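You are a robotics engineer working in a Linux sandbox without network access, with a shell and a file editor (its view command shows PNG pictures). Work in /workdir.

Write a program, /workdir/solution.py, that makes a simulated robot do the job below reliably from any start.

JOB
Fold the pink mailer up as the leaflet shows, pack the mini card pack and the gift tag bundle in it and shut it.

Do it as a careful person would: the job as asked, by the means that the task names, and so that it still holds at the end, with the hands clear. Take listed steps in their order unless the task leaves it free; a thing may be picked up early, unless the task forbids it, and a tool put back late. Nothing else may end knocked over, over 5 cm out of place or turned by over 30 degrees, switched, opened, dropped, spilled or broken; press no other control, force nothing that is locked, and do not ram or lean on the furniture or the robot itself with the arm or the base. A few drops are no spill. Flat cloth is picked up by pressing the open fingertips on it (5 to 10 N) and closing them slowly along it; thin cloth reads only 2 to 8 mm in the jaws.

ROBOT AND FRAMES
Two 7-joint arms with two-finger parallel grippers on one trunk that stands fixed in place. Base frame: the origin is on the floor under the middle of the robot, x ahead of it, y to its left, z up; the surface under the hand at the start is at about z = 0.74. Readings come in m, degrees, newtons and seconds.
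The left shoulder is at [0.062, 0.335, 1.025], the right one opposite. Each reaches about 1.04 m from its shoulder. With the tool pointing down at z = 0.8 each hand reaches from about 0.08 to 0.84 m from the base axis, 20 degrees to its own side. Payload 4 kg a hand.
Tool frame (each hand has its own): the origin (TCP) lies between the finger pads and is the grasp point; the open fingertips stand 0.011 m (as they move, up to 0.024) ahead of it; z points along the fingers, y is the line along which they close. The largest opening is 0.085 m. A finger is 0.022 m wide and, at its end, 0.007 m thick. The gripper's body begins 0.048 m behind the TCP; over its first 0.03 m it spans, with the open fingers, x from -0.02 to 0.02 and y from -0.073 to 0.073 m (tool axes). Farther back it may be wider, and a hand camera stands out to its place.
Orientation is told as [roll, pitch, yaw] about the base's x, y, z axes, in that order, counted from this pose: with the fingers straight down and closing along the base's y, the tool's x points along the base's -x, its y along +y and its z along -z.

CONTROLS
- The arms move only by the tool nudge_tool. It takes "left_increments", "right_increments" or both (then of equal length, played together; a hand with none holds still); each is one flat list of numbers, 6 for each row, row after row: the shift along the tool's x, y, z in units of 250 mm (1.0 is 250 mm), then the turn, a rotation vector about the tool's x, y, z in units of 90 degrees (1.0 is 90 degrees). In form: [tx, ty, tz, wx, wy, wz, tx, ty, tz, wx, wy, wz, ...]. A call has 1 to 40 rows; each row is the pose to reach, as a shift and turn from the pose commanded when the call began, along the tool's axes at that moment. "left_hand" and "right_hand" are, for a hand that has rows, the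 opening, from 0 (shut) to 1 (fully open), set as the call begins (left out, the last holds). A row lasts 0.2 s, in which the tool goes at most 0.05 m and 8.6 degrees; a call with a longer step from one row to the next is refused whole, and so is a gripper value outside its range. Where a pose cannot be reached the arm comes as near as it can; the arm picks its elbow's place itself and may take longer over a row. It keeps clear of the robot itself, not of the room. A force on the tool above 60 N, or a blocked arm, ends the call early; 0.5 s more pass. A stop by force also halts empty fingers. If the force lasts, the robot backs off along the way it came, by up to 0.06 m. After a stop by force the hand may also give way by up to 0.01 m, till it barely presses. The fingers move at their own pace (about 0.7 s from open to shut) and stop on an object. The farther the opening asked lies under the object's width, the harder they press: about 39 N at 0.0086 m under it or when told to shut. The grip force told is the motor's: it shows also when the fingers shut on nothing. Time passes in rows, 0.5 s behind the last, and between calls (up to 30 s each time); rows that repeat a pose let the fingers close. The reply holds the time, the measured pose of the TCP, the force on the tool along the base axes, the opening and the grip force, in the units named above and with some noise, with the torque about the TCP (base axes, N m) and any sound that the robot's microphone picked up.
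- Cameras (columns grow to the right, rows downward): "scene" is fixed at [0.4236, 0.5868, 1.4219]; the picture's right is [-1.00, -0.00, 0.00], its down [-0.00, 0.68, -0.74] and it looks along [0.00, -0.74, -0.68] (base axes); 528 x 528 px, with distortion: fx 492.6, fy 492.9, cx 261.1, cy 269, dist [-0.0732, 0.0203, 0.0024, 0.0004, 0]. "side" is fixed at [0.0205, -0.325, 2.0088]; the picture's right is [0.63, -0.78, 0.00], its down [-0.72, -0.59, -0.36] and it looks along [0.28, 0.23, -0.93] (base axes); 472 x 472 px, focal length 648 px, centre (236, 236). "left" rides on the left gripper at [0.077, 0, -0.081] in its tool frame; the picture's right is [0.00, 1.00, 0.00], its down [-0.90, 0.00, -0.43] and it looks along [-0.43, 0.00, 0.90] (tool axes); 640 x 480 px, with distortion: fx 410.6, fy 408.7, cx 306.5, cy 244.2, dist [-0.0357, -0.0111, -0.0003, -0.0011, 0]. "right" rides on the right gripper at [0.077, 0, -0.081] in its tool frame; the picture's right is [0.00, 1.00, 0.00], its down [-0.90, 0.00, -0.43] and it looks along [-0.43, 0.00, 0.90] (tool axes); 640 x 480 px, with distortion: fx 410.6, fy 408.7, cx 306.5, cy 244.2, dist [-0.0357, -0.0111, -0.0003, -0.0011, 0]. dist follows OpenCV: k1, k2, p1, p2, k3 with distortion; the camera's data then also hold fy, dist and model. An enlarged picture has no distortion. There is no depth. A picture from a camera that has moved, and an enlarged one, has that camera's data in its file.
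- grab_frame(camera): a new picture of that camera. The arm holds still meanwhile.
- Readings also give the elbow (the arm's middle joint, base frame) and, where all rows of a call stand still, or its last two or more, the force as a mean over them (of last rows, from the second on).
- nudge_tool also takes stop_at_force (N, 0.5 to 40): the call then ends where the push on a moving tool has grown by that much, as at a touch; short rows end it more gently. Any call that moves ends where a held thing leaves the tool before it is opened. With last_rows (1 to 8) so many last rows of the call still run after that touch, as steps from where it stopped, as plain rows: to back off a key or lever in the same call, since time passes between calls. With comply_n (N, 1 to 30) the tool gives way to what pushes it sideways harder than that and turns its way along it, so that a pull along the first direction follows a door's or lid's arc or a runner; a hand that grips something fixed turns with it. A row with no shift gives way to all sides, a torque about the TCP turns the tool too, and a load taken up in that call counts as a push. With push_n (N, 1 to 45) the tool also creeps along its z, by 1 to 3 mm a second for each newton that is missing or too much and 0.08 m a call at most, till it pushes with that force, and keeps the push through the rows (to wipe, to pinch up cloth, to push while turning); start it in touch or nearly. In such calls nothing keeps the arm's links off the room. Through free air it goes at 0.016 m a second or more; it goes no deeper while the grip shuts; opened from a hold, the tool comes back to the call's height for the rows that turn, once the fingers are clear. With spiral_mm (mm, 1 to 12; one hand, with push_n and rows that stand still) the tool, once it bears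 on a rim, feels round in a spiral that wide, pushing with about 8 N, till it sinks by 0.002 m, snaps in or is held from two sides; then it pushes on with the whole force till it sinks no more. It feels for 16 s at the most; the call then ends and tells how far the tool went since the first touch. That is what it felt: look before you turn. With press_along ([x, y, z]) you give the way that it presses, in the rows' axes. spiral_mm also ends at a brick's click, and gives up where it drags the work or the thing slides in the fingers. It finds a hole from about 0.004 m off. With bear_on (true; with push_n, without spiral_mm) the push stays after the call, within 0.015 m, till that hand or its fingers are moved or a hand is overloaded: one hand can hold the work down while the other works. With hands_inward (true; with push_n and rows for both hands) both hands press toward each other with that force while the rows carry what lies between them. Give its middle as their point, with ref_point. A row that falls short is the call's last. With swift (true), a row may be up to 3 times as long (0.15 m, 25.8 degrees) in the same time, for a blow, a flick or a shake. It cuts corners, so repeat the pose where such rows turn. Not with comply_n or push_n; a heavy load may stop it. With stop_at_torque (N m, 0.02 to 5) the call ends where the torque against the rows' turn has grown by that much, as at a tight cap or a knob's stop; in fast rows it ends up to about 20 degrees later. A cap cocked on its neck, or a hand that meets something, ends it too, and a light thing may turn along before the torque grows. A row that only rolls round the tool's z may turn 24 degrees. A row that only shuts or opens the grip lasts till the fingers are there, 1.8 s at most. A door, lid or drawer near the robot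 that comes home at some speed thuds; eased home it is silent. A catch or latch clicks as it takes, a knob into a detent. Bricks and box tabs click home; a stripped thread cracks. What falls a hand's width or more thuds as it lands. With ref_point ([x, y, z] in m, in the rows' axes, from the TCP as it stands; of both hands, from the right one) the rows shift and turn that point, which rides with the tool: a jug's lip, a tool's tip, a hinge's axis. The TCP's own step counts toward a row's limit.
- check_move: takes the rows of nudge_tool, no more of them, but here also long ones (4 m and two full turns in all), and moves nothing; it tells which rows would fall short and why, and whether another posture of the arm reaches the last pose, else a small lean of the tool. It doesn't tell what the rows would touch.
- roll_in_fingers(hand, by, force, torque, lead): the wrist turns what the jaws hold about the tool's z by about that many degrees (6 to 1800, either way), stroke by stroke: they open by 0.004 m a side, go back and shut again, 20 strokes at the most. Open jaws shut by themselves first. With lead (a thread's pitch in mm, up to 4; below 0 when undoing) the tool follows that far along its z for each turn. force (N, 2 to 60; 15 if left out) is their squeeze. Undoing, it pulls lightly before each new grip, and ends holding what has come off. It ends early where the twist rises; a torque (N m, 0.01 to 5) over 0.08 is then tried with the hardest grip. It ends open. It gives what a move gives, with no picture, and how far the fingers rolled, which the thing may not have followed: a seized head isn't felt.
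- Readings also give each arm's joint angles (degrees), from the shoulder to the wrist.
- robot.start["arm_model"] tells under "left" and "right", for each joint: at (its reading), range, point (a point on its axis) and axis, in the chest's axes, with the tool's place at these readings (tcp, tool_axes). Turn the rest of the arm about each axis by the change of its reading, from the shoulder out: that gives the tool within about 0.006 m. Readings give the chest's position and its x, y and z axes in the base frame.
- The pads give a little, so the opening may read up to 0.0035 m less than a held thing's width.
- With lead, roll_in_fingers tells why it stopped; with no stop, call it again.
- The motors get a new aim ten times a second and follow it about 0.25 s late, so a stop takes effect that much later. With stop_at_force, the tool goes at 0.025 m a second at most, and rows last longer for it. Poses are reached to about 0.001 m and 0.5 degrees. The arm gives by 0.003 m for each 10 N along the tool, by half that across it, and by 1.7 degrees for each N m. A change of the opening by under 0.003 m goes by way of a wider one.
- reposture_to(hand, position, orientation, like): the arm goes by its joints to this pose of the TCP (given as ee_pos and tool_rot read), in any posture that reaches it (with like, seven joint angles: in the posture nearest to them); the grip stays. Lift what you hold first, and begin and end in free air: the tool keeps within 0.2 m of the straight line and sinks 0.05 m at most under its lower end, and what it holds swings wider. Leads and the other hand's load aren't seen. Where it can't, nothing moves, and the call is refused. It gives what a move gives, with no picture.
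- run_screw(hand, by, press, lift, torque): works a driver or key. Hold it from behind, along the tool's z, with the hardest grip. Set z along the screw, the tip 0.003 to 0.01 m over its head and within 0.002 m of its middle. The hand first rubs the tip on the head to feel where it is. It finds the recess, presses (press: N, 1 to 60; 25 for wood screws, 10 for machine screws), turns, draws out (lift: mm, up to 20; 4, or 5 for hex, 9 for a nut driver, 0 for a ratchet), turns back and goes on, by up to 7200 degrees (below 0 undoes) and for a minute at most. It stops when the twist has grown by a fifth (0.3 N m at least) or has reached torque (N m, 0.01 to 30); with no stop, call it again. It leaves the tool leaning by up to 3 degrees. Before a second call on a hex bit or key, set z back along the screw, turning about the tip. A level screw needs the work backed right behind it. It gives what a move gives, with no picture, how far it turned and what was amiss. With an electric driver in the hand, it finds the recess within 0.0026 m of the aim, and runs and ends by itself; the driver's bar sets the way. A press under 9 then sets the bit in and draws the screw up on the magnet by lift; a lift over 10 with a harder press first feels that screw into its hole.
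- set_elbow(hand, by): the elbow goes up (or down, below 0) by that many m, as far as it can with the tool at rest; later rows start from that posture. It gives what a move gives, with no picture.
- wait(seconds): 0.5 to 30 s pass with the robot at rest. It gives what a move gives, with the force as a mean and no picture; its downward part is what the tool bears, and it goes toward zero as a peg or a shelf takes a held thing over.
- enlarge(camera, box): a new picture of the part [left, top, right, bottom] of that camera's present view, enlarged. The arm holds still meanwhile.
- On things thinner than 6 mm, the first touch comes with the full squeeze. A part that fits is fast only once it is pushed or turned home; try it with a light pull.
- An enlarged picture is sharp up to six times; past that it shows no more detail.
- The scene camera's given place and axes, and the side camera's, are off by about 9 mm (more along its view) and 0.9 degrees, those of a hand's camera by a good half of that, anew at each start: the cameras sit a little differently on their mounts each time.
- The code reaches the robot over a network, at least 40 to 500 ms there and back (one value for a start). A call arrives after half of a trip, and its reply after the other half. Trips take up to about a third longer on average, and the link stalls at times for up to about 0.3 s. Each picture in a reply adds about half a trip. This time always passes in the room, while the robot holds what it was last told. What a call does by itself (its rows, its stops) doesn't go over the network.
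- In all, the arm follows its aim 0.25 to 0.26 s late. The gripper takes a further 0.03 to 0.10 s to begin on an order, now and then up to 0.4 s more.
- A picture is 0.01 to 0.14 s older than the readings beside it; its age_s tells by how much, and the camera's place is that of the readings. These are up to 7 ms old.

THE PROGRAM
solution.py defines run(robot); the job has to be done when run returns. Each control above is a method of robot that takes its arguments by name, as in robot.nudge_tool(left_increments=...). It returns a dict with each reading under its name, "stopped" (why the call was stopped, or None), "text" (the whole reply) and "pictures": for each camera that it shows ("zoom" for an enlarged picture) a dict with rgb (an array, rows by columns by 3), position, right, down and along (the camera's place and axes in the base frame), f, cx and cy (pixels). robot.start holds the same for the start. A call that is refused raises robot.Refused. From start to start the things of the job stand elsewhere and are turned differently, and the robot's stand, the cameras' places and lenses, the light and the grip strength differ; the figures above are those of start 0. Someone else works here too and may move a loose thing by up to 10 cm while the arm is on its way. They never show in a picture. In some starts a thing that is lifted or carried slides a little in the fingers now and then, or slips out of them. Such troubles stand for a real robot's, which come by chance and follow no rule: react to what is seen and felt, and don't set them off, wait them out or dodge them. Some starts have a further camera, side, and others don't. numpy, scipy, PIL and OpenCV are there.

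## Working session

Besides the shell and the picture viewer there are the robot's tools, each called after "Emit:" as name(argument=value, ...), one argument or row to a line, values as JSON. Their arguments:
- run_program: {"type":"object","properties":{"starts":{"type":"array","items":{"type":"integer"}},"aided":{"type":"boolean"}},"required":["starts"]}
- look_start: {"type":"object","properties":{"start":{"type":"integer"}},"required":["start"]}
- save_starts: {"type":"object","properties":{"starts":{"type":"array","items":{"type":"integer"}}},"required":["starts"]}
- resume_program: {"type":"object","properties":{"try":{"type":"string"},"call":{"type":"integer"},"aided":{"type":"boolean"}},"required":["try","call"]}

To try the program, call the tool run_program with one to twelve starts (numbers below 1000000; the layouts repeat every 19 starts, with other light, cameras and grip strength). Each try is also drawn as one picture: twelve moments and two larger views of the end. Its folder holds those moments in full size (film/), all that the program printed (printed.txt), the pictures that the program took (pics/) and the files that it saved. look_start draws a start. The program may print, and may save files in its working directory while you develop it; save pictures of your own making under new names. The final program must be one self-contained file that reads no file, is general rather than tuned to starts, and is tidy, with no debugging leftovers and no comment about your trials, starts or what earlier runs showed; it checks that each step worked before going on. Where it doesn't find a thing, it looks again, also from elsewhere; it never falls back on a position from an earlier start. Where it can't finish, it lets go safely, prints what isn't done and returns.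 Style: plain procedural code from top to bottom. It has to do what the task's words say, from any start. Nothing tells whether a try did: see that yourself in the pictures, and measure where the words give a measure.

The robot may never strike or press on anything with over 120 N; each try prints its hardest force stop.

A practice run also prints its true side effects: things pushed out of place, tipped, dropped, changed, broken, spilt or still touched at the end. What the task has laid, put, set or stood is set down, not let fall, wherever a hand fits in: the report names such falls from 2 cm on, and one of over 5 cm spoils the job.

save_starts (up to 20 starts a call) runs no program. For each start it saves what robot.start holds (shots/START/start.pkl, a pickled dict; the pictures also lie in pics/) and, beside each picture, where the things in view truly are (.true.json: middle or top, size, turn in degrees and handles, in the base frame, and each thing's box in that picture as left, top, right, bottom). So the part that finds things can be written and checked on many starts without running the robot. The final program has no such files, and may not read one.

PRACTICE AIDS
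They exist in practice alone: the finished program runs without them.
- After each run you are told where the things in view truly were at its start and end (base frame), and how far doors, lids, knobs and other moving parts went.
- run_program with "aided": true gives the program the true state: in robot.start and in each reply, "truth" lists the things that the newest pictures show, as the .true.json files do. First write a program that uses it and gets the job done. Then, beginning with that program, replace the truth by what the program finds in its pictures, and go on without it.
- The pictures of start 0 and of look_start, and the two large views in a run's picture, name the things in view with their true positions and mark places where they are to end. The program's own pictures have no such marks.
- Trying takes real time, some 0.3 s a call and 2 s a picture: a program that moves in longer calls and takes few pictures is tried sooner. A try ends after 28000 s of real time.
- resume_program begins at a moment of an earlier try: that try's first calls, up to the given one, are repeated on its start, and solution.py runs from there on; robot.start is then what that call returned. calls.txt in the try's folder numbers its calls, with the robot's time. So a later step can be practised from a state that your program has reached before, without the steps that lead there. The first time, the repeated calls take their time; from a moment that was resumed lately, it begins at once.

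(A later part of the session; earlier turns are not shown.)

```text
truly, at the end (base frame, m): pink mailer middle [0.465, 0.016, 0.741], turned -86.0 degrees; mini card pack middle [0.466, 0.052, 0.752], turned -176.0 degrees; pink mailer inside top [0.469, 0.016, 0.743], turned -86.0 degrees; gift tag bundle middle [0.467, -0.022, 0.752], turned 4.0 degrees; pink mailer left wall top middle [0.46, 0.101, 0.801], turned to 89.5 degrees (shut 90.0, open 0.0); pink mailer right wall top middle [0.47, -0.069, 0.8], turned to 93.2 degrees (shut 90.0, open 0.0); pink mailer left outer wall middle [0.46, 0.104, 0.771], turned to 89.5 degrees (shut 90.0, open 0.0); pink mailer left lid wing middle [0.461, 0.092, 0.777], turned to 92.8 degrees (shut 90.0, open 0.0); pink mailer left front ear middle [0.428, 0.099, 0.771], turned to 89.4 degrees (shut 90.0, open 0.0); pink mailer left inner wall middle [0.46, 0.097, 0.772], turned to 89.8 degrees (shut 90.0, open 0.0); pink mailer left back ear middle [0.49, 0.103, 0.769], turned to 89.5 degrees (shut 90.0, open 0.0); pink mailer right front ear middle [0.439, -0.071, 0.771], turned to 89.4 degrees (shut 90.0, open 0.0); pink mailer right outer wall middle [0.471, -0.072, 0.771], turned to 89.5 degrees (shut 90.0, open 0.0); pink mailer right lid wing middle [0.471, -0.059, 0.777], turned to 93.6 degrees (shut 90.0, open 0.0); pink mailer right inner wall middle [0.47, -0.065, 0.771], turned to 86.1 degrees (shut 90.0, open 0.0); pink mailer right back ear middle [0.5, -0.067, 0.769], turned to 89.5 degrees (shut 90.0, open 0.0)
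truly, parts that move: pink mailer left lid wing turns from 90 (shut) to 0 (open) degrees: 0 at the start, -0.1 to 162.5 on the way, 92.8 at the end; pink mailer tuck flap turns from 90 (shut) to 0 (open) degrees: -0 at the start, -0 to 106 on the way, 88.3 at the end; pink mailer lid turns from 90 (shut) to 0 (open) degrees: -0 at the start, -6.5 to 91.3 on the way, 91.2 at the end; pink mailer right front ear turns from 90 (shut) to 0 (open) degrees: -0 at the start, -56.7 to 172 on the way, 89.4 at the end; pink mailer left back ear turns from 90 (shut) to 0 (open) degrees: 0 at the start, -38.5 to 162.6 on the way, 89.5 at the end; pink mailer back wall turns from 90 (shut) to 0 (open) degrees: -0 at the start, -0.2 to 151 on the way, 91.3 at the end; pink mailer right lid wing turns from 90 (shut) to 0 (open) degrees: 0 at the start, 0 to 163.8 on the way, 93.6 at the end; pink mailer right inner wall turns from 90 (shut) to 0 (open) degrees: 0 at the start, 0 to 109.8 on the way, 86.1 at the end
The mailer is folded, packed and shut.

start 349: the program ran to its end; ended at 752 s after 381 calls; force stops 0; side effects: none; picture: runs/097_start349/film.png
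truly, at the start (base frame, m): pink mailer middle [0.454, -0.117, 0.741], turned 3.0 degrees; mini card pack middle [0.352, 0.236, 0.749], turned -10.0 degrees; pink mailer inside top [0.453, -0.113, 0.743], turned 3.0 degrees; gift tag bundle middle [0.465, -0.33, 0.749], turned 97.0 degrees; pink mailer right lid wing middle [0.543, 0.054, 0.741], turned to 0.0 degrees (shut 90.0, open 0.0); pink mailer tuck flap middle [0.441, 0.127, 0.741], turned to -0.0 degrees (shut 90.0, open 0.0); pink mailer lid middle [0.445, 0.049, 0.741], turned to -0.0 degrees (shut 90.0, open 0.0); pink mailer right back ear middle [0.558, -0.029, 0.741], turned to 0.0 degrees (shut 90.0, open 0.0); pink mailer back wall middle [0.449, -0.033, 0.741], turned to -0.0 degrees (shut 90.0, open 0.0); pink mailer left lid wing middle [0.346, 0.044, 0.741], turned to 0.0 degrees (shut 90.0, open 0.0); pink mailer front wall middle [0.458, -0.2, 0.741], turned to 0.0 degrees (shut 90.0, open 0.0); pink mailer right outer wall middle [0.571, -0.11, 0.741], turned to -0.0 degrees (shut 90.0, open 0.0); pink mailer left front ear middle [0.349, -0.204, 0.741], turned to -0.0 degrees (shut 90.0, open 0.0); pink mailer right front ear middle [0.566, -0.193, 0.741], turned to -0.0 degrees (shut 90.0, open 0.0); pink mailer right wall top middle [0.604, -0.109, 0.741], turned to 0.0 degrees (shut 90.0, open 0.0); pink mailer right inner wall middle [0.636, -0.107, 0.741], turned to 0.0 degrees (shut 90.0, open 0.0)
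truly, at the end (base frame, m): pink mailer middle [0.47, -0.006, 0.741], turned -92.0 degrees; mini card pack middle [0.473, 0.027, 0.752], turned 178.0 degrees; pink mailer inside top [0.474, -0.006, 0.743], turned -92.0 degrees; gift tag bundle middle [0.471, -0.045, 0.752], turned 178.0 degrees; pink mailer right wall top middle [0.466, -0.091, 0.8], turned to 93.4 degrees (shut 90.0, open 0.0); pink mailer left wall top middle [0.473, 0.079, 0.8], turned to 92.0 degrees (shut 90.0, open 0.0); pink mailer right outer wall middle [0.466, -0.095, 0.771], turned to 89.5 degrees (shut 90.0, open 0.0); pink mailer right front ear middle [0.435, -0.09, 0.771], turned to 89.4 degrees (shut 90.0, open 0.0); pink mailer right lid wing middle [0.467, -0.083, 0.777], turned to 88.9 degrees (shut 90.0, open 0.0); pink mailer right inner wall middle [0.467, -0.087, 0.771], turned to 85.9 degrees (shut 90.0, open 0.0); pink mailer left front ear middle [0.442, 0.08, 0.771], turned to 89.4 degrees (shut 90.0, open 0.0); pink mailer left outer wall middle [0.473, 0.082, 0.771], turned to 89.5 degrees (shut 90.0, open 0.0); pink mailer left lid wing middle [0.474, 0.071, 0.777], turned to 89.0 degrees (shut 90.0, open 0.0); pink mailer right back ear middle [0.496, -0.092, 0.769], turned to 89.5 degrees (shut 90.0, open 0.0); pink mailer left inner wall middle [0.473, 0.075, 0.771], turned to 87.3 degrees (shut 90.0, open 0.0); pink mailer left back ear middle [0.503, 0.078, 0.769], turned to 89.5 degrees (shut 90.0, open 0.0)
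truly, parts that move: pink mailer right lid wing turns from 90 (shut) to 0 (open) degrees: 0 at the start, 0 to 154.1 on the way, 88.9 at the end; pink mailer tuck flap turns from 90 (shut) to 0 (open) degrees: -0 at the start, -0 to 102.3 on the way, 88.3 at the end; pink mailer lid turns from 90 (shut) to 0 (open) degrees: -0 at the start, -5.7 to 91.3 on the way, 91.2 at the end; pink mailer right back ear turns from 90 (shut) to 0 (open) degrees: 0 at the start, -33.2 to 172 on the way, 89.5 at the end; pink mailer back wall turns from 90 (shut) to 0 (open) degrees: -0 at the start, -0.2 to 149.6 on the way, 91.3 at the end; pink mailer left lid wing turns from 90 (shut) to 0 (open) degrees: 0 at the start, 0 to 152.6 on the way, 89 at the end; pink mailer front wall turns from 90 (shut) to 0 (open) degrees: 0 at the start, 0 to 153.4 on the way, 86.9 at the end; pink mailer right outer wall turns from 90 (shut) to 0 (open) degrees: -0 at the start, -0 to 90.4 on the way, 89.5 at the end
The mailer is folded, packed and shut.
```

```bash
cd /workdir; cmp solution.py old/final_v4.py && cmp solution.py runs/097_start322/solution.py && echo "solution.py = tried version"; grep -nE "pickle|open\(|RESUME|truth|print\(" solution.py; python3 - <<'EOF'
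import glob,cv2,numpy as np
fs=sorted(glob.glob('/workdir/runs/097_start322/pics/*.png'))[-24:-10]
ims=[]
for f in fs[:12]:
    im=cv2.resize(cv2.imread(f),(320,240)); cv2.putText(im,f.split('/')[-1],(4,16),0,0.55,(0,255,255),2); ims.append(im)
cv2.imwrite('/workdir/v/a.png',np.vstack([np.hstack(ims[i:i+4]) for i in range(0,12,4)]))
EOF
```

```text
solution.py = tried version
1403:        print("Stopped: %s. Not done: %s." % (trouble, ", ".join(name for name, _ in steps)))
1407:        print("The hands may not be clear: %s." % trouble)
1409:        print("The mailer is folded, packed and shut.")
```

View /workdir/v/a.png

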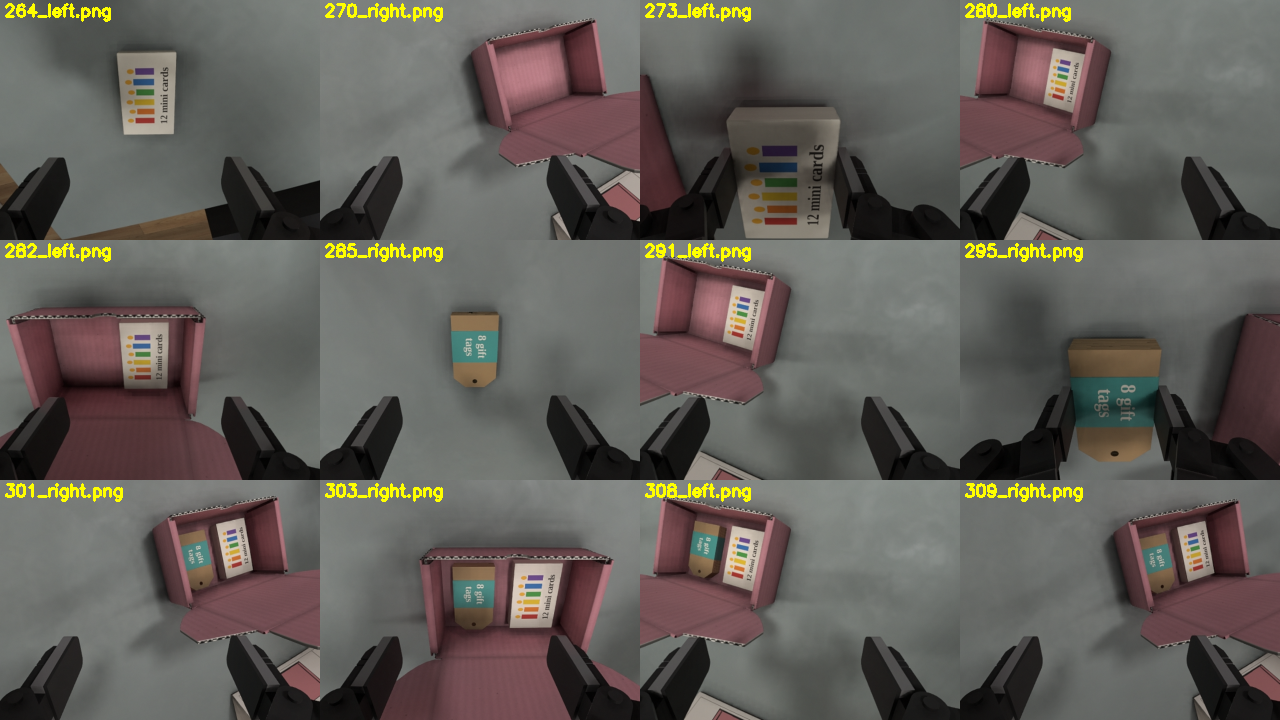

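View /workdir/runs/097_start322/film.png

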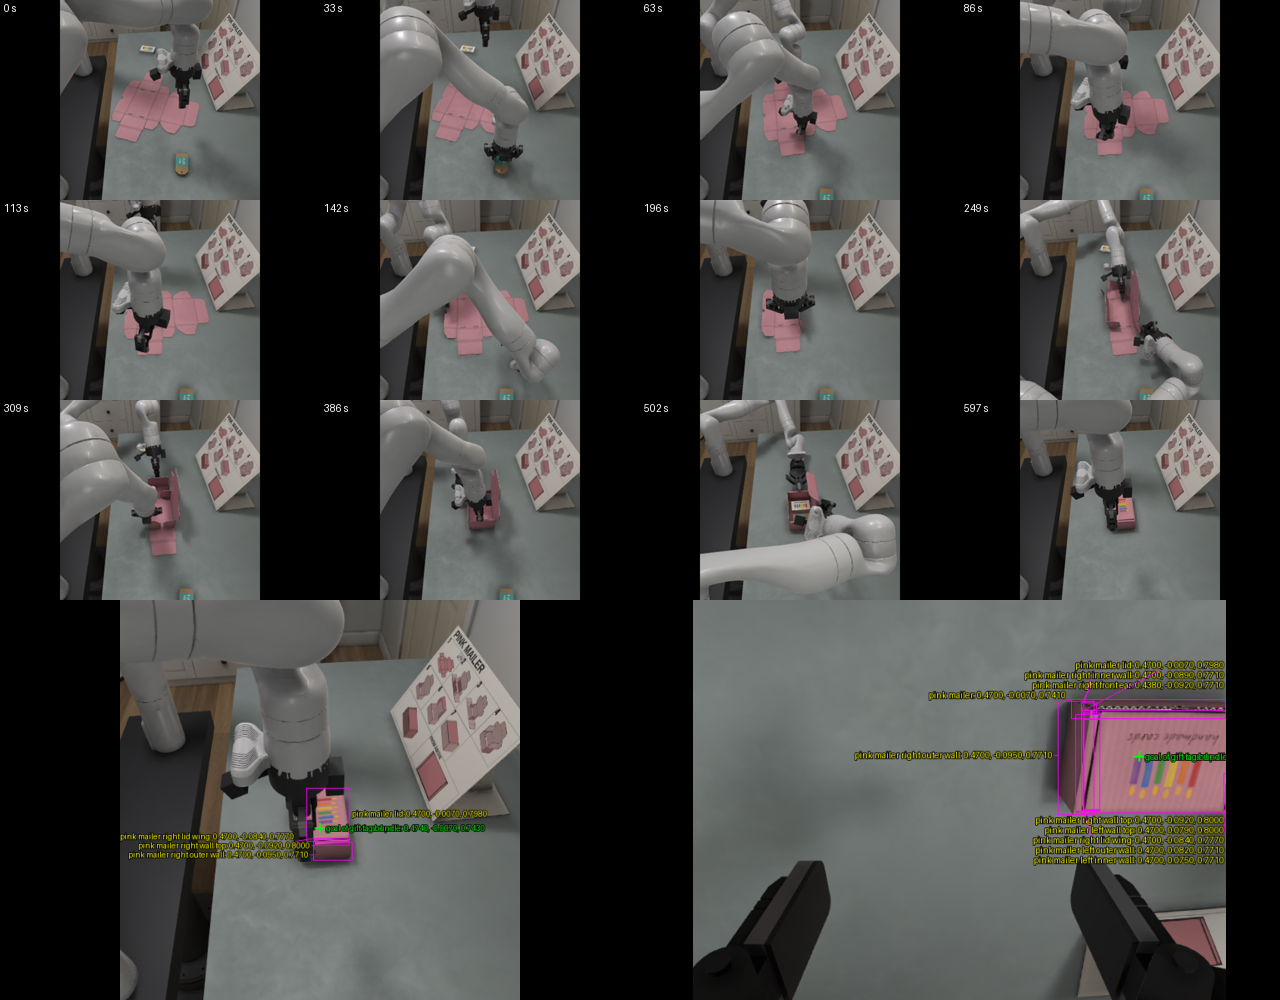

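```bash
cd /workdir && cmp solution.py old/final_v4.py && echo identical && python3 -m py_compile solution.py && echo compiles && wc -l solution.py && grep -nE "open\(|pickle|truth|np\.load|imread|imwrite|\.save\(" solution.py; ls -d */ | head -30
```

```text
identical
compiles
1409 solution.py
__pycache__/
old/
pics/
runs/
shots/
start0/
v/
```

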